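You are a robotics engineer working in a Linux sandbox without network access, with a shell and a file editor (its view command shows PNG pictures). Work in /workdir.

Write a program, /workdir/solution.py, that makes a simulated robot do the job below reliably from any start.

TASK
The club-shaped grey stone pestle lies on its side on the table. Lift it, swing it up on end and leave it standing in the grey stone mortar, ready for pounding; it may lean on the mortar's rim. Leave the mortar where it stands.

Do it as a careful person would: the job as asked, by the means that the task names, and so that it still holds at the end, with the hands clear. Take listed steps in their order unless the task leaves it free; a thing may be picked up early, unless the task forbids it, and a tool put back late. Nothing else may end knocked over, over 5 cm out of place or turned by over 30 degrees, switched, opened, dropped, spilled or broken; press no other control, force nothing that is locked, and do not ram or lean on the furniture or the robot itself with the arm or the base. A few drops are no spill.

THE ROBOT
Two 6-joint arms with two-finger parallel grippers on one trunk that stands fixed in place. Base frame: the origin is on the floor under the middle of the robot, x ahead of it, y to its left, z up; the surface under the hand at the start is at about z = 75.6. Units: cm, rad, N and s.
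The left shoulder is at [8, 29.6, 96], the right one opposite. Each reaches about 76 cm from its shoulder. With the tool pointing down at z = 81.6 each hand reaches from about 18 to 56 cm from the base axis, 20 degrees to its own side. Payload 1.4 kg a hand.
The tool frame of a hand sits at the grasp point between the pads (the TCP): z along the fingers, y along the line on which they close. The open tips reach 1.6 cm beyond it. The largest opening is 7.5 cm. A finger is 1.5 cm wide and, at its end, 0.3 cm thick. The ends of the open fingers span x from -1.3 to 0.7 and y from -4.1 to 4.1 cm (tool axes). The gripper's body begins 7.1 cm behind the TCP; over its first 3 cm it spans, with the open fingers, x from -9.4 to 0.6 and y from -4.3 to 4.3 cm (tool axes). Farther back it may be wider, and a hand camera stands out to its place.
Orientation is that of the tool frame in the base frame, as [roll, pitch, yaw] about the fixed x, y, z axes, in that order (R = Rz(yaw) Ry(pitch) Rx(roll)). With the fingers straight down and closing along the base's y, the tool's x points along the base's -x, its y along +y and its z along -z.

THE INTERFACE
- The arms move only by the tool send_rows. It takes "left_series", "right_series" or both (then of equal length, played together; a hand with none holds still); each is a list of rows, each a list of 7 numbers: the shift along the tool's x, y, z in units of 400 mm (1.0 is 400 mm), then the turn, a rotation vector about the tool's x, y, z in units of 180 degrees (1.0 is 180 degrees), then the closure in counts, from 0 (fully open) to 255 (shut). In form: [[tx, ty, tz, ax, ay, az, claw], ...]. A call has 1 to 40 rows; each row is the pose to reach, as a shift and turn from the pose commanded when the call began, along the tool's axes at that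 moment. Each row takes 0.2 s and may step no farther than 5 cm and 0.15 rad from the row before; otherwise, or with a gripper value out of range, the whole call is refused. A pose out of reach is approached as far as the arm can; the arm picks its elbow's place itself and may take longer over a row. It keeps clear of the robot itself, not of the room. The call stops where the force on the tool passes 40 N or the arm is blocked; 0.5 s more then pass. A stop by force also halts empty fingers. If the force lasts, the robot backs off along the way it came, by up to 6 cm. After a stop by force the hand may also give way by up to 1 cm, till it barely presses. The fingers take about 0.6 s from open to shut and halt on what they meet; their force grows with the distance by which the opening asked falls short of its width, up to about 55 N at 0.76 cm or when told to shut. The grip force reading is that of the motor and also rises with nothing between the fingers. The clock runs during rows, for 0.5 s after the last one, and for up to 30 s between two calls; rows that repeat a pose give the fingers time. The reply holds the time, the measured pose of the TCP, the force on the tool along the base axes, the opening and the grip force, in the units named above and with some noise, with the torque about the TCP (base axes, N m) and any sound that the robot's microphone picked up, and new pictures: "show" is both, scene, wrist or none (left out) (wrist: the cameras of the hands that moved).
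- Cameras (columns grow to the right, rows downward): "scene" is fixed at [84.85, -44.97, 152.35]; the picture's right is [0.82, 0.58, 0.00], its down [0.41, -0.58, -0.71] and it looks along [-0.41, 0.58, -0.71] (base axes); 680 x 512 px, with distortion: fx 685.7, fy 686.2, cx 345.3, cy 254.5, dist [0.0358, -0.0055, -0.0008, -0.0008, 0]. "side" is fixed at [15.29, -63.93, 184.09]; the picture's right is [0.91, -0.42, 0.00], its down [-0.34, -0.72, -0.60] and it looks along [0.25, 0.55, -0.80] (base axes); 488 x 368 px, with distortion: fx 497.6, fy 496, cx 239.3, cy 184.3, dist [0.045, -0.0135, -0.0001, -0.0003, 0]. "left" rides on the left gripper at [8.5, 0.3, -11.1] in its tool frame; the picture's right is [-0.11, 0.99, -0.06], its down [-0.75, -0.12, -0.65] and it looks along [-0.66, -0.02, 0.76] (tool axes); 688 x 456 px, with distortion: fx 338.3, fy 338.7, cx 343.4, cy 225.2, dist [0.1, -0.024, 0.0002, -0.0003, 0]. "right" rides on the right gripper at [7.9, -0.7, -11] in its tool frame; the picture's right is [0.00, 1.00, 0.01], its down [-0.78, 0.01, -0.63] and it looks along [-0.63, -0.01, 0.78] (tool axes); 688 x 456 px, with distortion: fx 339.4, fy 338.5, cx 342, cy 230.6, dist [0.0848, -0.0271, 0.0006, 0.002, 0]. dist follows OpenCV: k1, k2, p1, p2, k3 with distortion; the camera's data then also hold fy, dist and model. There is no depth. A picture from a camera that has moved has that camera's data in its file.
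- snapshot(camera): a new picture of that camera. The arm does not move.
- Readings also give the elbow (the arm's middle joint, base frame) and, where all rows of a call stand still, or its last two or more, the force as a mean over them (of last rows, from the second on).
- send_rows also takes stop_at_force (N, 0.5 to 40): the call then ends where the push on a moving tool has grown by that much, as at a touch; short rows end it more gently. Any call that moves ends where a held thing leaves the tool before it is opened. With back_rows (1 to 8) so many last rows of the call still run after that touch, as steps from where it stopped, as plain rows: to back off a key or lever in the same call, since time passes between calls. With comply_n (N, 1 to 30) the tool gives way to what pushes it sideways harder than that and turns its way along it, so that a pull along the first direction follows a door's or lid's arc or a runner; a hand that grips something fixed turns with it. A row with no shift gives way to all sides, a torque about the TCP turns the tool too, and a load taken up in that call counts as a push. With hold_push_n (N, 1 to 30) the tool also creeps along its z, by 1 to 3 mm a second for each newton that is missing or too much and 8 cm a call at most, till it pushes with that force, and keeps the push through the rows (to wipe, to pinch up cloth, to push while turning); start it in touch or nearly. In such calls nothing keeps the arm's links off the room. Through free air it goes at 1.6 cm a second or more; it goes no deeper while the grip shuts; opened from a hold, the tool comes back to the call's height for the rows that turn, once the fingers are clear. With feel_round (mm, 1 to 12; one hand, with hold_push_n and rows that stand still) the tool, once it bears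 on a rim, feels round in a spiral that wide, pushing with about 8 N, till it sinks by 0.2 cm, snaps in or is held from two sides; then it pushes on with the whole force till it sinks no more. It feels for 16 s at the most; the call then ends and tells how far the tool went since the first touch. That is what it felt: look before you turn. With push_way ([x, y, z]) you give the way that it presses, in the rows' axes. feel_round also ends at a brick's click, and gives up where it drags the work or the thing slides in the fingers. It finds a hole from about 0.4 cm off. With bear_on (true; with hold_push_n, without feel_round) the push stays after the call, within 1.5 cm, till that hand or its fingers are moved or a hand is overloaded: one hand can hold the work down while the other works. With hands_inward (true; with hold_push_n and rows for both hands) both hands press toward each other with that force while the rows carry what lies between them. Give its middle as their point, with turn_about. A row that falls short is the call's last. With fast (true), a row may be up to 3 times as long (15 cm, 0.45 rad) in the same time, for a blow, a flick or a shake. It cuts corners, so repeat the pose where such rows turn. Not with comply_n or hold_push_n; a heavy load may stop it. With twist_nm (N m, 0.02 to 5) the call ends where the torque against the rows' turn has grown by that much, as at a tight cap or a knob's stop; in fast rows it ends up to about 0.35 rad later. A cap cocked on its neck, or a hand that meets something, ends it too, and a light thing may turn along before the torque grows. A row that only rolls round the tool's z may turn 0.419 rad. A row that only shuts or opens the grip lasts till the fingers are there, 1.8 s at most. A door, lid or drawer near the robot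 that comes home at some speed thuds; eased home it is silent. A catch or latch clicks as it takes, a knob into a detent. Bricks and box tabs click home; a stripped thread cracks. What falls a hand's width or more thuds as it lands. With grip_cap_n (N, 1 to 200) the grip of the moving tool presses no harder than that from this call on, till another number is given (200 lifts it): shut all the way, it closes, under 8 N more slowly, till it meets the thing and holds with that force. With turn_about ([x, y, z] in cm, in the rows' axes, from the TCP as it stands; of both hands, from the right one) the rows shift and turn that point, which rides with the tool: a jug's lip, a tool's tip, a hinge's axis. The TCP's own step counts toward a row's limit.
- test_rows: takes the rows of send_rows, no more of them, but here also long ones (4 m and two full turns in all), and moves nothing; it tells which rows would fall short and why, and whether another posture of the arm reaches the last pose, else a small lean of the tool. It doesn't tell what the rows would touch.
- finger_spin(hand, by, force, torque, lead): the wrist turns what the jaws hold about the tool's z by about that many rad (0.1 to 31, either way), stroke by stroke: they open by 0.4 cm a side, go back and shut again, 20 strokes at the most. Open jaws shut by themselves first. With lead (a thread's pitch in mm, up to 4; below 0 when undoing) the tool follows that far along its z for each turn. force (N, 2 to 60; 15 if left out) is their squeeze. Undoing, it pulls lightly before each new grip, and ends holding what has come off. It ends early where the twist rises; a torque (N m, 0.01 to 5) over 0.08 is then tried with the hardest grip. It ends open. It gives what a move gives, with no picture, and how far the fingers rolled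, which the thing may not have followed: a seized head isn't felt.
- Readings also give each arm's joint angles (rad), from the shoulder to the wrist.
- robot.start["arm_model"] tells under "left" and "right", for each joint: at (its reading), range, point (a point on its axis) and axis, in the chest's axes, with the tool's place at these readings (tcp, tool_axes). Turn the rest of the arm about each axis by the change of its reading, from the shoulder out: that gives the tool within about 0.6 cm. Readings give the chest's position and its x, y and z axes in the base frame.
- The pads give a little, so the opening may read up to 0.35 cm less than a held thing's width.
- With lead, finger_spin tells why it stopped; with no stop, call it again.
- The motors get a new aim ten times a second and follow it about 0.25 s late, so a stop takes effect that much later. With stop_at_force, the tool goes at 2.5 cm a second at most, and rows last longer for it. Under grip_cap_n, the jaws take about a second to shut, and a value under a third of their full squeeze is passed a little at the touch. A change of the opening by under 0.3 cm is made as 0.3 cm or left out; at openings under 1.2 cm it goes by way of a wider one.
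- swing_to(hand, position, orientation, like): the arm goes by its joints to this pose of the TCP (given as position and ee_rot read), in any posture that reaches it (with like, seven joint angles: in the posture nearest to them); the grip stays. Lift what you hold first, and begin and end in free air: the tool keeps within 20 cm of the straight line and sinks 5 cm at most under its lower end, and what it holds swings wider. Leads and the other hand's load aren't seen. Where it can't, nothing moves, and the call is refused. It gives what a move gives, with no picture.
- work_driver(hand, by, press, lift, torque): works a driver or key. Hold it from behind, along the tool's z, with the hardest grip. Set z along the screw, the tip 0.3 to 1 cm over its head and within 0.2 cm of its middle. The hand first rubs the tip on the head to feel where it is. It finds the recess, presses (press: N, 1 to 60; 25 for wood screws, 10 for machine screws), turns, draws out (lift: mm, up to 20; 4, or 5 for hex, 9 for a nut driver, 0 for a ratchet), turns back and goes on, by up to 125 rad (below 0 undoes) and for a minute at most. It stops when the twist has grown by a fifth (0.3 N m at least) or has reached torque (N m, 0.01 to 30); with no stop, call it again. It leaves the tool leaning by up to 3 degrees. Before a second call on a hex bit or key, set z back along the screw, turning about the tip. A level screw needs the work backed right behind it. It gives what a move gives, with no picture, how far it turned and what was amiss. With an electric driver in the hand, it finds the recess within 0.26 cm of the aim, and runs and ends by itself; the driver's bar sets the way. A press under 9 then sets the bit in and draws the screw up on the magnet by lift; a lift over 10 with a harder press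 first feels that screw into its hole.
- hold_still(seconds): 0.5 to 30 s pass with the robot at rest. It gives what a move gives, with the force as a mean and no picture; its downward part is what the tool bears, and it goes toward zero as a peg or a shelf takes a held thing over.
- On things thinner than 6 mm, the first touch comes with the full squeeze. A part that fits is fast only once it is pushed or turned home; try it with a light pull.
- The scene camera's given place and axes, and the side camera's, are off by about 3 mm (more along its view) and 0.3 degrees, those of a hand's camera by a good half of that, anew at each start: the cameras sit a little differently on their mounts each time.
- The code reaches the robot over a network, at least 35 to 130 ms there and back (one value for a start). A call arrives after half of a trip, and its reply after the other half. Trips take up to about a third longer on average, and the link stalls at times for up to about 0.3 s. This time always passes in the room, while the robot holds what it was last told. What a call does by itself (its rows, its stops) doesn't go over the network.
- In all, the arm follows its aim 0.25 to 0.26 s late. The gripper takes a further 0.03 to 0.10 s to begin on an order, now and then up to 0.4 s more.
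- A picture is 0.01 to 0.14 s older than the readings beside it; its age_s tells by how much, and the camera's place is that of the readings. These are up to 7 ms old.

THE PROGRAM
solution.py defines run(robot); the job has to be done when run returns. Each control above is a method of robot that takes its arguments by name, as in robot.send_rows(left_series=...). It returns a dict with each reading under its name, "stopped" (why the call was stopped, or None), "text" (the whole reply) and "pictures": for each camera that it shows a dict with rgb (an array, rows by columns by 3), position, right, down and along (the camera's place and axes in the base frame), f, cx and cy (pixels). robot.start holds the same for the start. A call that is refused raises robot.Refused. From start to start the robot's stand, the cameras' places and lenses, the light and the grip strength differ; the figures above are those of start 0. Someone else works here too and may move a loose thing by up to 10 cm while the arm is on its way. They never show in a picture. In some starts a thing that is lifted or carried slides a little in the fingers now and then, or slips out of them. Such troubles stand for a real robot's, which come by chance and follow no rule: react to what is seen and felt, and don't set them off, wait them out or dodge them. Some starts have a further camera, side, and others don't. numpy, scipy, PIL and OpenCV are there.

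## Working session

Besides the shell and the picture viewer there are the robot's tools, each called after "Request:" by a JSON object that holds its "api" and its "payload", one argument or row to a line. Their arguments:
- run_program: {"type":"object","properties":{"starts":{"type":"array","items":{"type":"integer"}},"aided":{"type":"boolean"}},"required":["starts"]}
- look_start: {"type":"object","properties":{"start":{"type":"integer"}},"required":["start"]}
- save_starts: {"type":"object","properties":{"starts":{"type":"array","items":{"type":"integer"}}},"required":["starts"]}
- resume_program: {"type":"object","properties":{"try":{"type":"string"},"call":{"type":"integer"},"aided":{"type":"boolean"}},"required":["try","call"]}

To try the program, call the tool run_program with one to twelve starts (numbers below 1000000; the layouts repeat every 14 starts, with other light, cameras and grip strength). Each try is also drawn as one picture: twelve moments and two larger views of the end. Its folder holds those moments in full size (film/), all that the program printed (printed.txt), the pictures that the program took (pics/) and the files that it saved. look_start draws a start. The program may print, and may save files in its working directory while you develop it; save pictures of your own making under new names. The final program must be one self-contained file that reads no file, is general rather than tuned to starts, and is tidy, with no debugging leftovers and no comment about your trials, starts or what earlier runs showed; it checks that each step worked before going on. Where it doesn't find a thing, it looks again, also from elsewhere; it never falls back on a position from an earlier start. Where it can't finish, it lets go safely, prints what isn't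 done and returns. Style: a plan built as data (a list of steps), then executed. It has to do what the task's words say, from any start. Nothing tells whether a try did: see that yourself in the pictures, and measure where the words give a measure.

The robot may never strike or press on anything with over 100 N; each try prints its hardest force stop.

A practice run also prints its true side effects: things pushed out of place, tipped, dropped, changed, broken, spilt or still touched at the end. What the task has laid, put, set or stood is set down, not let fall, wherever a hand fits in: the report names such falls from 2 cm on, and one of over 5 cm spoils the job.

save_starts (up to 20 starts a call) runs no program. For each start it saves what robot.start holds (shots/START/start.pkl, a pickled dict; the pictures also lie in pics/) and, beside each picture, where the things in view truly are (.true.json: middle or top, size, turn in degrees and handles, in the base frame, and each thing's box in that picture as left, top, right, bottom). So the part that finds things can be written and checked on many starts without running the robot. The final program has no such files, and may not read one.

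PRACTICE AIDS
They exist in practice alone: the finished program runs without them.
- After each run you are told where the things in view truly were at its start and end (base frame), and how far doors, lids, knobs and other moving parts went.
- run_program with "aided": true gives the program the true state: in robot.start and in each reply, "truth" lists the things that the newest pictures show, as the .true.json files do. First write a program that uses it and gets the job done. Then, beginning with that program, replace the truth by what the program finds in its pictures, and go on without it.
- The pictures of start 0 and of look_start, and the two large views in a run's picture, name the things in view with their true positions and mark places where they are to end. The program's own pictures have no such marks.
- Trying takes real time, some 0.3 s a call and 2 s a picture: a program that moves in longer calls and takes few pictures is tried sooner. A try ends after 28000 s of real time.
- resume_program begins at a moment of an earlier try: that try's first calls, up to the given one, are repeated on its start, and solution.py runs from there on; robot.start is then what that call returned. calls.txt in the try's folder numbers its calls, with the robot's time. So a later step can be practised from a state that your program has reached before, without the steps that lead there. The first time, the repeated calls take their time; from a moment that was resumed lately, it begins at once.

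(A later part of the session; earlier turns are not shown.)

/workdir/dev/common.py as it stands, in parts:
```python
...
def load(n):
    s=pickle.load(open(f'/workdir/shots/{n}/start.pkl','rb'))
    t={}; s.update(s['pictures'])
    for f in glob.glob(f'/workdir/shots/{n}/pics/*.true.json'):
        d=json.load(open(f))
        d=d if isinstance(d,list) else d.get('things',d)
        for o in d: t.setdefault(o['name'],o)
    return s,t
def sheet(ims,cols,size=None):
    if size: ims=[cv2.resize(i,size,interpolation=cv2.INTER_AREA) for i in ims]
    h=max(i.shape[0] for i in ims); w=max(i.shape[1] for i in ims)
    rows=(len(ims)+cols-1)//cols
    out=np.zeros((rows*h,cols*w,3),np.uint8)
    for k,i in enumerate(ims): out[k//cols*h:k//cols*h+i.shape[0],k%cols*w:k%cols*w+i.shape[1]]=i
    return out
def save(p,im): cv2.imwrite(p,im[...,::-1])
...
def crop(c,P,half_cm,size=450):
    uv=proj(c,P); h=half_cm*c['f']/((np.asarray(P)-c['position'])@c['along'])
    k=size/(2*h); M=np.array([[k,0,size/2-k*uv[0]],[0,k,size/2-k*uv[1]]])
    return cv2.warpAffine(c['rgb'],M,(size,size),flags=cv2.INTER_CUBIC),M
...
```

```bash
cd /workdir/dev; cat p4_job.py; cat common.py
```

```text
# ---------------------------------------------------------------- what the robot knows

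class World:
    """The arms, and the mortar and the pestle as they were last seen or felt."""

    def __init__(self, robot):
        self.robot = robot
        self.arms = [Arm(robot, name) for name in HANDS]
        self.cameras = [name for name in FIXED_CAMERAS if name in robot.start["pictures"]]
        self.table, self.table_doubt = NOMINAL_TABLE, 0.7
        self.mortar = self.pestle = self.bare_table = None
        self.holder = self.grip = None

    def view(self, camera):
        picture = self.robot.snapshot(camera=camera)["pictures"][camera]
        hulls = [hull for arm in self.arms for hull in arm.hulls(camera == arm.name)]
        return View(picture, hulls, 1.6 if camera in HANDS else 1.0)

    def fixed_views(self):
        return [self.view(camera) for camera in self.cameras]

    def rest(self, seconds=0.5):
        reply = self.robot.hold_still(seconds=seconds)
        for arm in self.arms:
            arm.read(reply)

    def toward_mortar(self, arm):
        return unit(across(self.mortar[:3] - arm.kinematics.base, UP))


# ---------------------------------------------------------------- choosing grips, places and ways

def shortfall(value, wanted):
    return np.maximum(wanted - value, 0.0)


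def hand_down(position, yaw, slant=0.0):
    return tool_for(grip_at(0.0, slant, 1.0), thing_pose(position, heading(yaw), 1.0))


def look_pose(grasp):
    """Where the hand's camera has the whole pestle in view before a grasp."""
    return shifted(grasp, 7.5 * UP + 4.0 * unit(across(grasp[..., :3, 0], UP)))


def grasp_strain(world, arm, grasp):
    """Zero for a grasp on the table with reach and room to spare, over one where it can't be made."""
    spare = np.minimum(arm.kinematics.spare(grasp), arm.kinematics.spare(shifted(grasp, HOVER_HEIGHT * UP)))
    room = np.minimum(*(arm.clearance(shifted(grasp, rise * UP), world.mortar) for rise in (0.0, HOVER_HEIGHT)))
    return np.maximum(shortfall(spare, 2.5) / 2.0, shortfall(room, 2.5) / 2.4)


def standing_tool(world, arm, grip, gap, rise):
    """The tool pose that has the pestle leaning toward the arm, a gap from the rim and a rise over the floor."""
    facing = world.toward_mortar(arm)
    return shifted(tool_for(grip, leaning_pestle(world.mortar, -facing, LEAN, gap, grip[6]), facing), rise * UP)


def over_mortar(world, arm, grip):
    return standing_tool(world, arm, grip, 1.6, (RIM[1] + RIM[2] - MORTAR_FLOOR) * world.mortar[6] + CARRY_HEIGHT)


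def standing_strain(world, arm, grip):
    """Zero if the arm can easily stand the pestle in the mortar with this grip, over one if it can't."""
    poses = np.array([over_mortar(world, arm, grip), standing_tool(world, arm, grip, 0.0, 0.0)])
    return max(shortfall(arm.kinematics.spare(poses).min(), 3.0) / 2.4,
               shortfall(arm.clearance(poses, world.mortar).min(), 1.5) / 1.4)


def choose_fetch(world):
    """How to lay the pestle down so that its handle can be gripped: arm, grip, place, and the arm that goes on."""
    pestle, size = world.pestle, world.pestle[6]
    handle = grip_at(HANDLE, HANDLE_SLANT, size)
    x, y, yaw = grid(np.arange(34.0, 62.0, 1.5), np.arange(-33.0, 34.0, 1.5), np.radians(np.arange(0, 360, 10)))
    places = lying_pestle(x, y, yaw, world.mortar[2], size)
    points = pestle_points(places)
    place_cost = (length(places[:, :2] - pestle[:2]) + 3 * angle_between(places[:, 3:6], pestle[3:6])
                  + 3 * shortfall(world.bare_table.room(points).min(-1), 11.0)
                  + 3 * shortfall(distance_from_mortar(world.mortar, points).min(-1), 8.0))

    def cost_of(strain):
        return 25 * strain ** 2 + np.where(strain > 1, np.inf, 0)

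    go_on = {arm: cost_of(grasp_strain(world, arm, tool_for(handle, places))) * 3
             + cost_of(standing_strain(world, arm, handle)) for arm in world.arms}
    options = []
    for arm in world.arms:
        for square in (0.0, np.pi):
            along, slant = grid(np.arange(-6.2, 6.0, 0.5), np.radians(np.arange(-46, 47, 2)))
            grips = [grip_at(a, square + s, size) for a, s in zip(along, slant)]
            grasps = np.array([tool_for(grip, pestle) for grip in grips])
            grip_cost = (cost_of(grasp_strain(world, arm, grasps)) + 2 * abs(along - BALANCE) + 4 * abs(slant)
                         + 2 * shortfall(world.bare_table.room(grasps[:, :3, 3]), 8.0))
            grip = grips[np.argmin(grip_cost)]
            lay_cost = grip_cost.min() + place_cost + cost_of(grasp_strain(world, arm, tool_for(grip, places)))
            for second in world.arms:
                cost = lay_cost + go_on[second] + 5 * (second is not arm)
                options.append((cost.min(), arm, grip, places[np.argmin(cost)], second))
    cost, *choice = min(options, key=lambda option: option[0])
    if not np.isfinite(cost):
        raise StepFailed("the pestle or the mortar is out of reach")
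    return choice


def travel(world, arm, goal, tolerance=0.8, pace=1.0):
    """Go to goal by the simplest way that stays within reach and clear of the mortar and the table."""
    def raised(pose):
        return arm.kinematics.within_reach(shifted(pose, shortfall(pose[2, 3], world.table + 15.0) * UP))

    def margin(way):
        poses = np.concatenate([blend(a, b, np.linspace(0, 1, 20)) for a, b in zip([arm.pose] + way, way)])
        room = np.full(len(poses), np.inf)
        if world.mortar is not None:
            room = arm.clearance(poses, world.mortar, arm.opening)
            if world.holder is arm:
                points = pestle_points(carried(poses, world.grip))
                room = np.minimum(room, (distance_from_mortar(world.mortar, points) - PESTLE_RADIUS).min(-1))
        return min(arm.kinematics.spare(poses).min(), room.min() - min(2.0, room[0], room[-1]) + 0.3, 0.0)

    middle = (arm.pose[:3, 3] + goal[:3, 3]) / 2
    out = across(middle - arm.kinematics.base, UP)
    easy = hand_down(middle - unit(out) * shortfall(40.0, length(out)), np.arctan2(out[1], out[0]))
    ways = [[goal], [easy, goal], [raised(arm.pose), goal], [raised(goal), goal],
            [raised(arm.pose), raised(goal), goal], [raised(arm.pose), raised(easy), raised(goal), goal]]
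    for pose in max(ways, key=margin):
        arm.settle(pose, tolerance if pose is goal else 1.5, pace)


# ---------------------------------------------------------------- steps

def park(world, arm):
    """Draw the hand back beside the trunk, where it hides nothing."""
    home = hand_down(arm.kinematics.base * [1, 1.05, 1] + [16.0, 0.0, -1.0], 0.0)
    if length(arm.pose[:3, 3] - home[:3, 3]) > 3.0:
        if arm.pose[2, 3] < world.table + 11.0:
            arm.move(shifted(arm.pose, (world.table + 13.0 - arm.pose[2, 3]) * UP))
        travel(world, arm, home, 2.0)


def survey(world):
    views = world.fixed_views()
    world.mortar = find_mortar(views, world.table, world.table_doubt)
    if world.mortar is None:
        raise StepFailed("the mortar isn't in sight")
    merit, world.pestle = find_lying_pestles(views, world.mortar)[0]
    print("survey", world.mortar, merit, world.pestle)
    world.bare_table = BareTable(views, world.mortar, world.pestle)


def sight_grasp(world, arm, grip):
    """The grasp on the pestle as the hand's own camera sees it now."""
    pestle, quality = find_pestle_near(world.view(arm.name), world.pestle, world.mortar)
    print("sight", pestle, quality)
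    if quality < 0.3 or dot(pestle[3:6], world.pestle[3:6]) < 0:
        raise StepFailed("the pestle doesn't lie as expected")
    world.pestle = lying_pestle(*pestle[:2], np.arctan2(pestle[4], pestle[3]), world.mortar[2], world.pestle[6])
    grasp = tool_for(grip, world.pestle)
    if grasp_strain(world, arm, grasp) > 1.05:
        raise StepFailed("the planned grip can't be made where the pestle lies")
    return grasp


def reach(world, arm, grip):
    travel(world, arm, look_pose(tool_for(grip, world.pestle)))
    arm.settle(shifted(sight_grasp(world, arm, grip), HOVER_HEIGHT * UP), 0.5, 0.6)


def take(world, arm, grip):
    grasp = sight_grasp(world, arm, grip)
    if length(grasp[:2, 3] - arm.pose[:2, 3]) > 0.8:
        arm.settle(shifted(grasp, HOVER_HEIGHT * UP), 0.5)
    arm.set_fingers(GRASP_OPENING)
    arm.move(shifted(grasp, (0.8 + world.table_doubt) * UP), 0.4)
    arm.touch_down(grasp, 2.5)
    felt = transformed(arm.pose, np.concatenate(hand_hulls(arm.opening)))[:, 2].min()
    print("felt", felt)
    if felt > world.mortar[2] + 1.2 + world.table_doubt:
        raise StepFailed("the fingers met something above the table")
    world.table = world.mortar[2] = felt
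    world.table_doubt = 0.3
    arm.set_fingers(0.0, 6)
    thickness = 2 * grip[6] * np.interp(grip_measures(grip)[0], PESTLE_ALONG, PESTLE_RADIUS)
    print("width", arm.opening, thickness)
    if abs(arm.opening - thickness) > 0.7:
        raise StepFailed(f"the fingers shut to {arm.opening:.1f} cm where the pestle is {thickness:.1f} cm thick")
    world.holder, world.grip = arm, grip


def check_hold(world, arm):
    """See that the pestle is still in the fingers, and how it sits there now."""
    if arm.opening < 1.5:
        raise StepFailed("the pestle has left the fingers")
    grip, quality = find_held_pestle(world.view(arm.name), arm.pose, world.grip)
    print("hold", grip, grip_measures(grip), quality)
    if quality > 0.25:
        world.grip = grip


def lift(world, arm):
    inward = unit(across(arm.kinematics.base - arm.pose[:3, 3], UP))
    arm.settle(shifted(arm.pose, (CARRY_HEIGHT + 0.5) * UP + inward), 1.2, 0.5)
    check_hold(world, arm)


def carry(world, arm, place):
    travel(world, arm, shifted(tool_for(world.grip, place), CARRY_HEIGHT * UP), 0.8, 0.7)
    check_hold(world, arm)


def lay_down(world, arm, place):
    goal = tool_for(world.grip, place)
    arm.move(shifted(goal, 1.2 * UP), 0.4)
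    arm.touch_down(goal, 3.0)
    world.pestle = place


def let_go(world, arm):
    arm.set_fingers(GRASP_OPENING, 10)
    world.holder = world.grip = None
    if arm.opening < GRASP_OPENING - 1.0:
        raise StepFailed("the fingers didn't open")


def rise(world, arm):
    arm.settle(arm.kinematics.within_reach(shifted(arm.pose, (HOVER_HEIGHT + 2.0) * UP)), 1.8, 0.5)


def sight_mortar(world):
    mortar = find_mortar(world.fixed_views(), world.table, world.table_doubt)
    print("mortar", mortar)
    if mortar is None:
        raise StepFailed("the mortar isn't in sight")
    moved = length(mortar[:2] - world.mortar[:2])
    world.mortar = mortar
    return moved


def swing_up(world, arm):
    """Turn the pestle on end about its head, which stays a little above the table."""
    start, end = arm.pose, standing_tool(world, arm, world.grip, 0.0, 0.0)
    head = pestle_points(world.grip, HEAD)
    place = transformed(start, head)[0]
    place[2] = world.table + PESTLE_RADIUS[0] + CARRY_HEIGHT + 1.5
    for pose in blend(start, end, [0.25, 0.5, 0.75, 1.0]):
        arm.settle(shifted(pose, place - transformed(pose, head)[0]), 1.5, 0.8)
    check_hold(world, arm)


def bring_over(world, arm):
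    sight_mortar(world)
    goal = over_mortar(world, arm, world.grip)
    arm.settle(shifted(goal, across(arm.pose[:3, 3] - goal[:3, 3], UP)), 1.0, 0.7)
    arm.settle(goal, 0.5, 0.7)
    check_hold(world, arm)
    sight_mortar(world)


def lower_in(world, arm):
    arm.settle(over_mortar(world, arm, world.grip), 0.5)
    arm.move(standing_tool(world, arm, world.grip, 1.4, 2.0), 0.4)
    arm.touch_down(standing_tool(world, arm, world.grip, 1.4, 0.0), 2.5)
    check_hold(world, arm)
    world.fixed_views()


def lean_on_rim(world, arm):
    goal = standing_tool(world, arm, world.grip, RIM_GAP, 0.0)
    goal[2, 3] = arm.pose[2, 3]
    arm.settle(goal, 0.2, 0.3)
    arm.relax()
    check_hold(world, arm)
    world.fixed_views()


def back_off(world, arm):
    arm.settle(shifted(arm.pose, -9.0 * world.toward_mortar(arm) + 3.0 * UP), 2.0, 0.5)


def check_standing(world):
    world.rest(2.0)
    pose, quality = find_standing_pestle(world.fixed_views(), world.mortar, world.pestle[6])
    print("standing", pose, np.degrees(angle_between(pose[3:6], UP)), quality)


# ---------------------------------------------------------------- the plan

Step = namedtuple("Step", "name action arguments")


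def pick_up_steps(arm, grip):
    return [Step("reach over the pestle", reach, (arm, grip)),
            Step("grip the pestle", take, (arm, grip)),
            Step("lift the pestle", lift, (arm,))]


def build_plan(world):
    handle = grip_at(HANDLE, HANDLE_SLANT, world.pestle[6])
    arm, grip, place, second = choose_fetch(world)
    print("fetch", arm.name, grip_measures(grip), place, second.name)
    plan = pick_up_steps(arm, grip) + [
        Step("carry the pestle nearer", carry, (arm, place)),
        Step("lay the pestle down", lay_down, (arm, place)),
        Step("let go", let_go, (arm,)),
        Step("raise the hand", rise, (arm,))]
    if second is not arm:
        plan.append(Step("make room for the other hand", park, (arm,)))
    arm = second
    return plan + pick_up_steps(arm, handle) + [
        Step("swing the pestle up on end", swing_up, (arm,)),
        Step("bring it over the mortar", bring_over, (arm,)),
        Step("lower it to the mortar's floor", lower_in, (arm,)),
        Step("lean it on the rim", lean_on_rim, (arm,)),
        Step("let go", let_go, (arm,)),
        Step("back off", back_off, (arm,)),
        Step("draw the hand back", park, (arm,)),
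        Step("see that the pestle stands", check_standing, ())]


def execute(world, plan):
    for step in plan:
        print(step.name)
        step.action(world, *step.arguments)


def run(robot):
    world = World(robot)
    try:
        execute(world, [Step("draw the hand back", park, (arm,)) for arm in world.arms] + [Step("look", survey, ())])
        execute(world, build_plan(world))
    except StepFailed as e:
        print("FAILED", e)
import pickle, json, glob, numpy as np, cv2, os
def load(n):
    s=pickle.load(open(f'/workdir/shots/{n}/start.pkl','rb'))
    t={}; s.update(s['pictures'])
    for f in glob.glob(f'/workdir/shots/{n}/pics/*.true.json'):
        d=json.load(open(f))
        d=d if isinstance(d,list) else d.get('things',d)
        for o in d: t.setdefault(o['name'],o)
    return s,t
def sheet(ims,cols,size=None):
    if size: ims=[cv2.resize(i,size,interpolation=cv2.INTER_AREA) for i in ims]
    h=max(i.shape[0] for i in ims); w=max(i.shape[1] for i in ims)
    rows=(len(ims)+cols-1)//cols
    out=np.zeros((rows*h,cols*w,3),np.uint8)
    for k,i in enumerate(ims): out[k//cols*h:k//cols*h+i.shape[0],k%cols*w:k%cols*w+i.shape[1]]=i
    return out
def save(p,im): cv2.imwrite(p,im[...,::-1])
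def proj(c,P):
    P=np.asarray(P,float); d=P-c['position']
    z=d@c['along']; x=d@c['right']/z; y=d@c['down']/z
    k1,k2,p1,p2,k3=c.get('dist',np.zeros(5)); r=x*x+y*y; g=1+k1*r+k2*r*r+k3*r**3
    return np.stack([c['f']*(x*g+2*p1*x*y+p2*(r+2*x*x))+c['cx'],c.get('fy',c['f'])*(y*g+p1*(r+2*y*y)+2*p2*x*y)+c['cy']],-1)
def crop(c,P,half_cm,size=450):
    uv=proj(c,P); h=half_cm*c['f']/((np.asarray(P)-c['position'])@c['along'])
    k=size/(2*h); M=np.array([[k,0,size/2-k*uv[0]],[0,k,size/2-k*uv[1]]])
    return cv2.warpAffine(c['rgb'],M,(size,size),flags=cv2.INTER_CUBIC),M
NS=sorted(int(x) for x in os.listdir('/workdir/shots'))
def draw(im,M,uv,col=(255,0,0),r=1):
    for p in uv@M[:,:2].T+M[:,2]: cv2.circle(im,(int(round(p[0])),int(round(p[1]))),r,col,-1)
def truth_poses(t):
    import sol
    T=t['stone mortar']['foot_top_z'][0]; o=t['pestle']; a=np.radians(o['yaw']+90); b=np.radians(o['tilt'])
    return np.r_[t['stone mortar']['centre'][:2],T,0,0,1,1.],np.r_[o['centre'],np.cos(a)*np.sin(b),np.sin(a)*np.sin(b),np.cos(b),1.]
def hulls(s,start=None,skip=None):
    import sol; from scipy.spatial.transform import Rotation
    start=start or s; out=[]
    ball=sol.unit(sol.box(*[[-1,0,1]]*3))
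    for h in ('left','right'):
        K=sol.Kinematics(start['arm_model'][h],np.array(start['chest position']))
        P=sol.tool_pose(np.array(s[h+'_position']),Rotation.from_euler('xyz',s[h+'_ee_rot']).as_matrix())
        out+=[sol.transformed(P,x) for x in sol.hand_hulls(s[h+'_gripper_width'])]
        if h==skip: continue
        J=np.r_[K.solve(P)[2],sol.transformed(P,np.array([[-4.4,0,-10.]]))]
        out+=[np.r_[a+4.5*ball,b+4.5*ball] for a,b in zip(J,J[1:])]
        hg=np.cross([0,0,1],sol.unit(J[0]-K.base)); out.append(np.r_[J[3]+4*ball,J[3]+7*np.cross(sol.unit(J[3]-J[2]),hg)+4.5*ball])
        a,b=sol.transformed(P,np.array([[-4.4,0,-12.],[9,0,-12]])); out.append(np.r_[a+1.5*ball,b+2*ball])
    return out
```

```bash
cd /workdir/runs; ls; for d in 006_*; do echo == $d; grep -n "" $d/out.txt | sed -n '/swing the/,$p' | cut -c1-200; done
```

```text
003_start0
004_start0
004_start3
004_start8
005_start8
006_start0
006_start3
006_start5
== 006_start0
87:swing the pestle up on end
88:      . 61 swing_up/settle/move 98.9 l [52.92, 21.18, 85.67] lead [ 0.56 -0.69  2.16] F [4.7, -0.1, -4.1] 2.76  
89:      . 62 swing_up/settle/move 102.1 l [51.82, 18.99, 88.01] lead [ 1.17 -0.67  2.5 ] F [5.7, -0.6, -4.6] 2.76  
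90:      . 63 swing_up/settle/move 105.2 l [49.92, 16.59, 89.7] lead [ 1.29 -0.63  3.16] F [4.2, -1.0, -5.1] 2.76  
91:      . 64 swing_up/settle/move 108.4 l [47.0, 14.57, 90.56] lead [ 0.8  -0.28  2.97] F [1.1, -0.7, -2.8] 2.76  
92:      T 65 left [[48.3, 14.0, 86.5], -122.0, 19] [60.8, 1.6, 80.0]
93:hold [ 2.71 -0.03  1.82 -0.89 -0.   -0.45  0.99] (np.float64(3.281153257001858), np.float64(-0.46661959597772257)) 0.6861252000786887
94:bring it over the mortar
95:      T 66 scene [[48.3, 14.0, 86.5], -122.0, 19] [60.8, 1.6, 80.0]
96:      T 67 side [[48.3, 14.0, 86.5], -122.0, 19] [60.8, 1.6, 80.0]
97:mortar [60.5   1.94 75.4   0.    0.    1.    1.  ]
98:      . 68 bring_over/settle/move 112.0 l [46.69, 14.7, 96.56] lead [ 1.11 -0.41  4.12] F [0.0, 1.1, -6.5] 2.76  
99:      . 69 bring_over/settle/move 113.2 l [47.07, 14.59, 97.54] lead [ 1.04 -0.43  4.29] F [0.7, 0.2, -7.3] 2.76  
100:      . 70 bring_over/settle/move 116.3 l [57.08, 4.01, 98.08] lead [ 0.83 -0.58  3.92] F [-8.1, 5.7, -2.1] 2.73  
101:      T 71 left [[58.5, 3.8, 93.7], -126.0, 19] [60.8, 1.6, 80.0]
102:hold [ 3.02 -0.02  1.51 -0.9  -0.   -0.44  0.99] (np.float64(3.4201148734188074), np.float64(-0.45087662914428883)) 0.7816597905113035
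103:      T 72 scene [[58.5, 3.8, 93.7], -126.0, 19] [60.8, 1.6, 80.0]
104:      T 73 side [[58.5, 3.8, 93.7], -126.0, 19] [60.8, 1.6, 80.0]
105:mortar [60.5   1.95 75.4   0.    0.    1.    1.  ]
106:lower it to the mortar's floor
107:      . 74 lower_in/settle/move 118.9 l [57.11, 3.72, 97.9] lead [ 0.84 -0.58  4.  ] F [-4.9, 2.8, -2.2] 2.73  
108:      . 75 lower_in/move 121.9 l [57.0, 3.67, 90.76] lead [ 0.77 -0.42  3.45] F [1.0, -0.8, -1.0] 2.73  
109:      . 76 lower_in/touch_down/move 123.0 l [56.94, 3.83, 90.42] lead [ 0.76 -0.42  3.39] F [-0.3, -0.3, 0.0] 2.73  
110:      . 77 lower_in/touch_down/move 124.2 l [56.92, 3.76, 89.95] lead [ 0.77 -0.36  3.46] F [0.0, -0.1, -0.5] 2.73  
111:      . 78 lower_in/touch_down/move 125.4 l [56.89, 3.81, 89.67] lead [ 0.81 -0.34  3.34] F [0.8, -0.3, -0.6] 2.73  
112:      . 79 lower_in/touch_down/move 126.6 l [56.94, 3.78, 89.62] lead [ 0.8  -0.3   2.99] F [-1.7, 0.1, 0.3] 2.73  
113:      . 80 lower_in/touch_down/move 127.8 l [56.96, 3.75, 89.59] lead [ 0.78 -0.27  2.62] F [-1.5, -0.2, -0.4] 2.73  
114:      . 81 lower_in/touch_down/move 128.9 l [57.03, 3.74, 89.51] lead [ 0.71 -0.26  2.3 ] F [-2.3, 0.9, 0.8] 2.73  
115:      . 82 lower_in/touch_down/move 130.1 l [57.1, 3.7, 89.47] lead [ 0.64 -0.22  1.94] F [-1.5, 0.3, 0.9] 2.73  
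116:      . 83 lower_in/touch_down/move 131.3 l [57.12, 3.66, 89.44] lead [ 0.62 -0.18  1.57] F [-3.0, 0.3, 1.4] 2.73  
117:      . 84 lower_in/touch_down/move 132.4 l [57.17, 3.64, 89.36] lead [ 0.57 -0.16  1.25] F [-3.7, 1.1, 2.0] 2.73  
118:      . 85 lower_in/touch_down/move 133.6 l [57.21, 3.6, 89.31] lead [ 0.53 -0.12  0.9 ] F [-4.6, 1.8, 1.9] 2.73  
119:      . 86 lower_in/touch_down/move 134.8 l [57.25, 3.59, 89.27] lead [ 0.49 -0.11  0.54] F [-4.5, 2.4, 2.6] 2.73  
120:      . 87 lower_in/touch_down/move 136.0 l [57.37, 3.48, 89.22] lead [0.37 0.   0.19] F [-3.5, 0.3, 5.5] 2.73  
121:      . 88 lower_in/touch_down/move 137.2 l [57.41, 3.47, 89.21] lead [ 0.33  0.01 -0.2 ] F [-3.9, 2.8, 3.7] 2.73  
122:      . 89 lower_in/touch_down/relax 138.7 l [57.35, 3.41, 89.24] lead [ 0.06  0.06 -0.03] F [0.9, -0.5, 1.0] 2.73  
123:      T 90 left [[59.1, 2.8, 85.2], -126.0, 25] [60.8, 1.6, 80.0]
124:hold [ 2.47 -0.12  0.23 -0.99  0.01 -0.11  0.99] (np.float64(2.515543631198046), np.float64(-0.11223362800191236)) 0.3831487052839777
125:      T 91 scene [[59.1, 2.8, 85.2], -126.0, 25] [60.8, 1.6, 80.0]
126:      T 92 side [[59.1, 2.8, 85.2], -126.0, 25] [60.8, 1.6, 80.0]
127:lean it on the rim
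128:      . 93 lean_on_rim/settle/move 141.3 l [56.56, 3.84, 88.82] lead [-0.43  0.55  0.39] F [1.7, -0.6, 1.6] 2.73  
129:      . 94 lean_on_rim/settle/move 142.5 l [56.56, 3.83, 88.83] lead [-0.92  1.05  0.8 ] F [0.3, -0.1, -0.1] 2.73  
130:      . 95 lean_on_rim/settle/move 143.7 l [56.55, 3.83, 88.83] lead [-1.4   1.54  1.21] F [0.0, -0.2, -0.2] 2.73  
131:      . 96 lean_on_rim/settle/move 145.1 l [56.56, 3.83, 88.84] lead [-1.89  2.04  1.61] F [-2.2, 0.3, -0.1] 2.73  
132:      . 97 lean_on_rim/settle/move 146.4 l [56.57, 3.85, 88.86] lead [-2.39  2.52  1.99] F [-1.9, 1.0, -0.7] 2.73  
133:      . 98 lean_on_rim/settle/move 147.8 l [56.6, 3.8, 88.86] lead [-2.92  3.05  2.37] F [-3.6, 2.4, -0.2] 2.73  
134:FAILED the left hand stays 1.1 cm off its goal
== 006_start3
86:swing the pestle up on end
87:      . 60 swing_up/settle/move 99.3 l [44.51, 4.32, 85.67] lead [ 0.26 -0.88  2.02] F [6.8, -2.2, -3.6] 2.75  
88:      . 61 swing_up/settle/move 102.3 l [42.36, 2.77, 88.63] lead [ 1.02 -1.07  2.25] F [4.8, -2.3, -3.7] 2.75  
89:      . 62 swing_up/settle/move 105.3 l [39.56, 1.51, 89.92] lead [ 1.11 -1.22  3.22] F [3.5, -2.0, -5.4] 2.75  
90:      . 63 swing_up/settle/move 108.3 l [36.13, 0.59, 90.88] lead [ 0.45 -0.73  3.14] F [0.8, -0.6, -2.0] 2.75  
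91:      T 64 left [[36.5, -0.2, 88.6], -131.0, 22] [60.3, -17.2, 80.0]
92:hold [ 2.93 -0.07  1.77 -0.91  0.   -0.42  1.01] (np.float64(3.3738394742094973), np.float64(-0.43796416277261596)) 0.7783492587244718
93:bring it over the mortar
94:      T 65 scene [[36.5, -0.2, 88.6], -131.0, 22] [60.3, -17.2, 80.0]
95:      T 66 side [[36.5, -0.2, 88.6], -131.0, 22] [60.3, -17.2, 80.0]
96:mortar [ 59.73 -17.25  75.57   0.     0.     1.     1.01]
97:      . 67 bring_over/settle/move 111.9 l [35.84, 0.68, 97.18] lead [ 0.74 -0.82  4.21] F [1.1, 0.6, -8.2] 2.75  
98:      . 68 bring_over/settle/move 113.0 l [36.26, 0.45, 98.07] lead [ 0.61 -0.68  4.39] F [0.0, 0.9, -5.7] 2.75  
99:      . 69 bring_over/settle/move 117.8 l [56.37, -14.72, 98.26] lead [ 0.89 -0.41  4.38] F [-6.7, 4.3, -3.9] 2.75  
100:      T 70 left [[56.6, -15.7, 95.6], -129.0, 21] [60.3, -17.2, 80.0]
101:hold [ 2.86 -0.08  1.79 -0.91 -0.   -0.42  1.01] (np.float64(3.325467564750184), np.float64(-0.4371410937097407)) 0.7515944911593327
102:      T 71 scene [[56.7, -15.7, 95.6], -129.0, 21] [60.3, -17.2, 80.0]
103:      T 72 side [[56.7, -15.8, 95.6], -129.0, 21] [60.3, -17.2, 80.0]
104:mortar [ 59.73 -17.25  75.57   0.     0.     1.     1.01]
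105:lower it to the mortar's floor
106:      . 73 lower_in/settle/move 120.4 l [56.8, -14.42, 98.15] lead [ 0.73 -0.4   4.41] F [-4.5, 4.0, -2.9] 2.75  
107:      . 74 lower_in/move 123.4 l [56.41, -14.19, 90.89] lead [ 0.8  -0.49  3.92] F [-0.3, 0.6, -0.7] 2.75  
108:      . 75 lower_in/touch_down/move 124.6 l [56.37, -14.18, 90.19] lead [ 0.91 -0.59  4.22] F [-3.8, 2.4, -2.0] 2.75  
109:      . 76 lower_in/touch_down/move 125.8 l [56.39, -14.2, 89.41] lead [ 1.   -0.66  4.6 ] F [-4.3, 3.5, -1.6] 2.75  
110:      . 77 lower_in/touch_down/move 126.9 l [56.6, -14.22, 88.92] lead [ 0.88 -0.72  4.69] F [-2.7, 2.4, -0.4] 2.75  
111:      . 78 lower_in/touch_down/move 128.1 l [56.52, -14.3, 88.8] lead [ 0.84 -0.7   4.41] F [-3.6, 3.1, -0.9] 2.75  
112:      . 79 lower_in/touch_down/move 129.3 l [56.52, -14.32, 88.74] lead [ 0.8  -0.65  4.07] F [-0.9, 1.3, -0.4] 2.75  
113:      . 80 lower_in/touch_down/move 130.5 l [56.51, -14.27, 88.32] lead [ 0.81 -0.7   4.09] F [-2.5, 2.9, -1.0] 2.75  
114:      . 81 lower_in/touch_down/move 131.6 l [56.46, -14.33, 87.92] lead [ 0.83 -0.65  4.09] F [-3.3, 1.9, -0.2] 2.75  
115:      . 82 lower_in/touch_down/move 132.8 l [56.51, -14.26, 87.88] lead [ 0.8  -0.67  3.73] F [-3.4, 3.4, 0.1] 2.75  
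116:      . 83 lower_in/touch_down/move 134.0 l [56.55, -14.36, 87.84] lead [ 0.76 -0.57  3.37] F [-3.9, 3.1, 0.2] 2.75  
117:      . 84 lower_in/touch_down/move 135.2 l [56.58, -14.4, 87.8] lead [ 0.73 -0.53  3.01] F [-3.6, 3.0, 1.1] 2.75  
118:      . 85 lower_in/touch_down/move 136.4 l [56.7, -14.5, 87.74] lead [ 0.61 -0.43  2.67] F [-3.8, 3.2, 1.2] 2.75  
119:      . 86 lower_in/touch_down/move 137.5 l [56.72, -14.52, 87.71] lead [ 0.59 -0.41  2.3 ] F [-3.5, 3.7, 1.6] 2.75  
120:      . 87 lower_in/touch_down/move 138.7 l [56.75, -14.55, 87.67] lead [ 0.56 -0.38  1.94] F [-4.8, 3.7, 0.8] 2.75  
121:      . 88 lower_in/touch_down/move 139.9 l [56.79, -14.56, 87.62] lead [ 0.52 -0.37  1.59] F [-5.0, 3.9, 2.0] 2.75  
122:      . 89 lower_in/touch_down/move 141.1 l [56.81, -14.7, 87.57] lead [ 0.5  -0.23  1.24] F [-3.8, 3.4, 1.1] 2.75  
123:      . 90 lower_in/touch_down/move 142.2 l [56.88, -14.68, 87.48] lead [ 0.43 -0.25  0.93] F [-4.4, 4.2, 2.2] 2.75  
124:      . 91 lower_in/touch_down/move 143.4 l [57.0, -14.72, 87.43] lead [ 0.31 -0.21  0.58] F [-5.8, 4.5, 3.0] 2.75  
125:      . 92 lower_in/touch_down/move 144.6 l [57.06, -14.8, 87.43] lead [ 0.25 -0.13  0.18] F [-1.4, 1.1, 0.3] 2.75  
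126:      . 93 lower_in/touch_down/move 145.8 l [57.05, -14.83, 87.35] lead [ 0.26 -0.1  -0.14] F [-4.6, 4.6, 2.4] 2.75  
127:      . 94 lower_in/touch_down/move 146.9 l [57.12, -14.89, 87.31] lead [ 0.19 -0.04 -0.5 ] F [-4.0, 2.9, 2.7] 2.75  
128:      . 95 lower_in/touch_down/relax 148.5 l [57.08, -14.95, 87.33] lead [ 0.04  0.06 -0.02] F [0.8, -1.0, 0.5] 2.75  
129:      T 96 left [[57.8, -15.9, 85.1], -129.0, 28] [60.3, -17.2, 80.0]
130:hold [ 3.05 -0.04  2.38 -0.81 -0.02 -0.58  1.01] (np.float64(3.8354279783802108), np.float64(-0.6241542749069589)) 0.1849851787682525
131:      T 97 scene [[57.8, -15.9, 85.1], -129.0, 28] [60.3, -17.2, 80.0]
132:      T 98 side [[57.8, -15.9, 85.1], -129.0, 28] [60.3, -17.2, 80.0]
133:lean it on the rim
134:      . 99 lean_on_rim/settle/move 151.3 l [55.86, -13.71, 87.7] lead [-0.38  0.41 -0.39] F [10.0, -8.4, -4.5] 2.75  
135:      . 100 lean_on_rim/settle/move 152.8 l [55.57, -13.46, 87.8] lead [-0.51  0.5  -0.86] F [13.8, -11.8, -7.2] 2.75  
136:      . 101 lean_on_rim/settle/move 154.0 l [55.54, -13.35, 87.74] lead [-0.6   0.49 -1.27] F [8.9, -6.6, -4.6] 2.75  
137:      . 102 lean_on_rim/settle/move 155.1 l [55.44, -13.39, 87.69] lead [-0.6   0.52 -1.63] F [6.9, -5.9, -2.0] 2.75  
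138:      . 103 lean_on_rim/settle/move 156.3 l [55.43, -13.36, 87.7] lead [-0.59  0.52 -2.  ] F [6.8, -5.4, -3.4] 2.75  
139:      . 104 lean_on_rim/settle/move 157.5 l [55.46, -13.32, 87.68] lead [-0.61  0.47 -2.35] F [2.7, -2.4, 0.8] 2.75  
140:      . 105 lean_on_rim/relax 159.1 l [55.45, -13.39, 87.79] lead [ 0.01  0.07 -0.11] F [5.2, -4.4, -4.3] 2.75  
141:      T 106 left [[56.0, -14.2, 85.4], -128.0, 23] [59.4, -16.6, 80.0]
142:hold [ 3.18  0.01  1.59 -0.9  -0.01 -0.43  1.01] (np.float64(3.5231950031360424), np.float64(-0.44741215702542786)) 0.424247427406691
143:      T 107 scene [[56.0, -14.2, 85.4], -128.0, 23] [59.4, -16.6, 80.0]
144:      T 108 side [[56.0, -14.2, 85.4], -128.0, 23] [59.4, -16.6, 80.0]
145:let go
146:      . 109 let_go/set_fingers 163.5 l [55.49, -13.35, 87.76] lead [-0.03  0.03 -0.08] F [-0.7, -0.9, 0.1] 6.01  
147:back off
148:      . 110 back_off/settle/move 166.5 l [48.62, -7.31, 89.84] lead [ 0.08 -0.06  0.84] F [3.4, -3.5, -1.9] 6.01  
149:draw the hand back
150:      . 111 park/travel/settle/move 172.3 l [22.03, 31.41, 95.73] lead [0.08 0.05 0.1 ] F [-2.9, -0.9, -2.0] 6.01  
151:see that the pestle stands
152:      T 113 scene [[56.0, -14.3, 85.3], -129.0, 23] [59.4, -16.6, 80.0]
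153:      T 114 side [[56.0, -14.3, 85.3], -129.0, 23] [59.4, -16.6, 80.0]
154:standing [ 55.61 -14.39  85.04  -0.28   0.27   0.92   1.01] 23.041138090211053 0.7618489452891901
== 006_start5
87:swing the pestle up on end
88:      . 61 swing_up/settle/move 102.0 l [47.95, 9.56, 86.32] lead [ 0.16 -0.72  1.92] F [7.6, -1.4, -4.0] 2.77  
89:      . 62 swing_up/settle/move 105.0 l [46.14, 7.71, 88.74] lead [ 0.91 -0.84  2.16] F [4.7, -1.6, -3.2] 2.77  
90:      . 63 swing_up/settle/move 108.0 l [43.5, 6.07, 89.94] lead [ 1.2  -0.9   3.07] F [5.4, -3.0, -3.7] 2.77  
91:      . 64 swing_up/settle/move 111.0 l [40.45, 4.97, 90.9] lead [ 0.66 -0.52  2.91] F [0.6, 1.1, 0.3] 2.77  
92:      T 65 left [[42.5, 4.7, 85.7], -133.0, 15] [61.6, -12.8, 80.0]
93:hold [ 2.74 -0.16  1.78 -0.91 -0.   -0.42  1.01] (np.float64(3.2125563913936244), np.float64(-0.4376436453063462)) 0.6210672622247014
94:bring it over the mortar
95:      T 66 scene [[42.5, 4.7, 85.7], -133.0, 15] [61.6, -12.8, 80.0]
96:      T 67 side [[42.5, 4.7, 85.7], -133.0, 15] [61.6, -12.8, 80.0]
97:mortar [ 61.18 -13.05  75.73   0.     0.     1.     1.  ]
98:      . 68 bring_over/settle/move 114.5 l [40.28, 4.98, 97.01] lead [ 0.83 -0.53  4.11] F [1.1, 0.2, -5.1] 2.77  
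99:      . 69 bring_over/settle/move 115.7 l [40.54, 4.93, 97.99] lead [ 0.74 -0.49  4.33] F [1.5, -0.1, -6.8] 2.77  
100:      . 70 bring_over/settle/move 120.1 l [58.03, -10.34, 98.38] lead [ 0.7  -0.5   4.17] F [-6.0, 5.4, -3.5] 2.74  
101:      T 71 left [[60.3, -10.5, 93.0], -135.0, 17] [61.6, -12.8, 80.0]
102:hold [ 2.83 -0.15  1.69 -0.9   0.   -0.43  1.01] (np.float64(3.258491522181211), np.float64(-0.4459374314063025)) 0.8154834324331739
103:      T 72 scene [[60.3, -10.5, 93.0], -135.0, 17] [61.6, -12.8, 80.0]
104:      T 73 side [[60.3, -10.5, 93.0], -135.0, 17] [61.6, -12.8, 80.0]
105:mortar [ 61.18 -13.03  75.73   0.     0.     1.     1.01]
106:lower it to the mortar's floor
107:      . 74 lower_in/settle/move 122.6 l [58.08, -10.36, 98.13] lead [ 0.69 -0.56  4.36] F [-7.1, 5.7, -4.7] 2.74  
108:      . 75 lower_in/move 125.5 l [57.93, -10.29, 91.21] lead [ 0.66 -0.56  3.68] F [-0.7, 0.2, -1.3] 2.74  
109:      . 76 lower_in/touch_down/move 126.7 l [58.02, -10.35, 90.92] lead [ 0.54 -0.51  3.57] F [-1.2, 1.9, 1.0] 2.74  
110:      . 77 lower_in/touch_down/move 127.9 l [57.88, -10.41, 90.94] lead [ 0.56 -0.39  3.15] F [2.3, -1.4, -3.7] 2.74  
111:      . 78 lower_in/touch_down/move 129.1 l [57.89, -10.39, 90.89] lead [ 0.55 -0.41  2.8 ] F [-1.7, 1.1, 0.1] 2.74  
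112:      . 79 lower_in/touch_down/move 130.2 l [57.94, -10.39, 90.86] lead [ 0.5  -0.41  2.43] F [-1.3, 1.2, 0.7] 2.74  
113:      . 80 lower_in/touch_down/move 131.4 l [57.98, -10.46, 90.79] lead [ 0.46 -0.34  2.1 ] F [0.0, 0.6, 0.1] 2.74  
114:      . 81 lower_in/touch_down/move 132.6 l [58.02, -10.49, 90.74] lead [ 0.42 -0.31  1.75] F [-0.2, 0.7, 0.4] 2.74  
115:      . 82 lower_in/touch_down/move 133.7 l [58.06, -10.5, 90.7] lead [ 0.38 -0.3   1.39] F [-0.9, 1.8, 2.2] 2.74  
116:      . 83 lower_in/touch_down/move 134.9 l [58.07, -10.57, 90.63] lead [ 0.37 -0.23  1.06] F [-5.3, 4.8, 1.8] 2.74  
117:      . 84 lower_in/touch_down/move 136.1 l [58.15, -10.56, 90.61] lead [ 0.29 -0.24  0.68] F [-1.7, 2.6, 0.7] 2.74  
118:      . 85 lower_in/touch_down/move 137.2 l [58.15, -10.64, 90.53] lead [ 0.29 -0.16  0.36] F [-4.5, 3.5, 3.3] 2.74  
119:      . 86 lower_in/touch_down/move 138.4 l [58.21, -10.67, 90.49] lead [ 0.23 -0.13 -0.  ] F [-5.1, 3.6, 2.0] 2.74  
120:      . 87 lower_in/touch_down/move 139.6 l [58.3, -10.69, 90.46] lead [ 0.14 -0.11 -0.37] F [-4.6, 4.7, 3.6] 2.74  
121:      . 88 lower_in/touch_down/relax 141.2 l [58.28, -10.72, 90.52] lead [ 0.02  0.03 -0.06] F [1.0, -0.6, 0.8] 2.74  
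122:      T 89 left [[60.8, -11.2, 85.3], -135.0, 22] [61.6, -12.8, 80.0]
123:hold [ 2.88 -0.07  1.68 -0.9  -0.02 -0.43  1.01] (np.float64(3.2979567082772467), np.float64(-0.4448405490747793)) 0.30612187422590104
124:      T 90 scene [[60.8, -11.2, 85.3], -135.0, 22] [61.6, -12.8, 80.0]
125:      T 91 side [[60.8, -11.2, 85.3], -135.0, 22] [61.6, -12.8, 80.0]
126:lean it on the rim
127:      . 92 lean_on_rim/settle/move 143.5 l [57.11, -9.68, 90.75] lead [-0.28  0.25 -0.29] F [5.8, -4.7, -3.9] 2.74  
128:      . 93 lean_on_rim/settle/move 144.9 l [56.9, -9.59, 90.75] lead [-0.37  0.39 -0.52] F [5.7, -5.5, -2.9] 2.74  
129:      . 94 lean_on_rim/settle/move 146.1 l [56.81, -9.5, 90.68] lead [-0.37  0.43 -0.68] F [5.1, -4.9, -1.8] 2.74  
130:      . 95 lean_on_rim/relax 147.7 l [56.8, -9.47, 90.64] lead [ 0.01 -0.03  0.04] F [-2.5, 1.7, 0.2] 2.74  
131:      T 96 left [[58.9, -10.0, 85.5], -137.0, 18] [61.6, -12.8, 80.0]
132:hold [ 2.43 -0.26  0.86 -0.98  0.01 -0.2   1.01] (np.float64(2.5393115503433603), np.float64(-0.20160607157378604)) 0.3844581563359315
133:      T 97 scene [[58.9, -10.0, 85.5], -137.0, 18] [61.6, -12.8, 80.0]
134:      T 98 side [[58.9, -10.0, 85.5], -137.0, 18] [61.6, -12.8, 80.0]
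135:let go
136:      . 99 let_go/set_fingers 151.9 l [56.74, -9.52, 90.69] lead [ 0.07  0.02 -0.01] F [0.3, 0.1, -0.4] 6.03  
137:back off
138:      . 100 back_off/settle/move 154.8 l [49.63, -4.09, 92.91] lead [0.08 0.13 0.77] F [1.9, -2.6, -1.7] 6.03  
139:draw the hand back
140:      . 101 park/travel/settle/move 160.4 l [22.02, 31.48, 95.66] lead [0.06 0.16 0.11] F [-1.4, -1.8, -0.8] 6.03  
141:see that the pestle stands
142:      T 103 scene [[58.7, -9.9, 85.3], -141.0, 22] [61.6, -12.8, 80.0]
143:      T 104 side [[58.7, -9.9, 85.3], -141.0, 22] [61.6, -12.8, 80.0]
144:standing [58.2  -9.8  85.47 -0.27  0.23  0.93  1.01] 20.886491749388725 0.6828928170022684
```

```bash
cd /workdir/dev; export OMP_NUM_THREADS=1 OPENBLAS_NUM_THREADS=1; cat > t1.py <<'E'
from common import *
ims=[]
for d,ids in (('006_start0',(71,90,91,92)),('006_start3',(70,96,97,98)),('006_start5',(71,96,97,98))):
    L=pickle.load(open(f'/workdir/runs/{d}/log.pkl','rb'))
    for i in ids:
        tag,rep,st=L[i]; (n,p),=rep['pictures'].items()
        if n=='left': ims.append(cv2.resize(p['rgb'],(516,342)))
        else: ims.append(crop(p,st['mortar'][:3]+[0,0,9],14,342)[0])
save('a.png',sheet(ims,4))
E
python t1.py
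```

```text
(no output)
```

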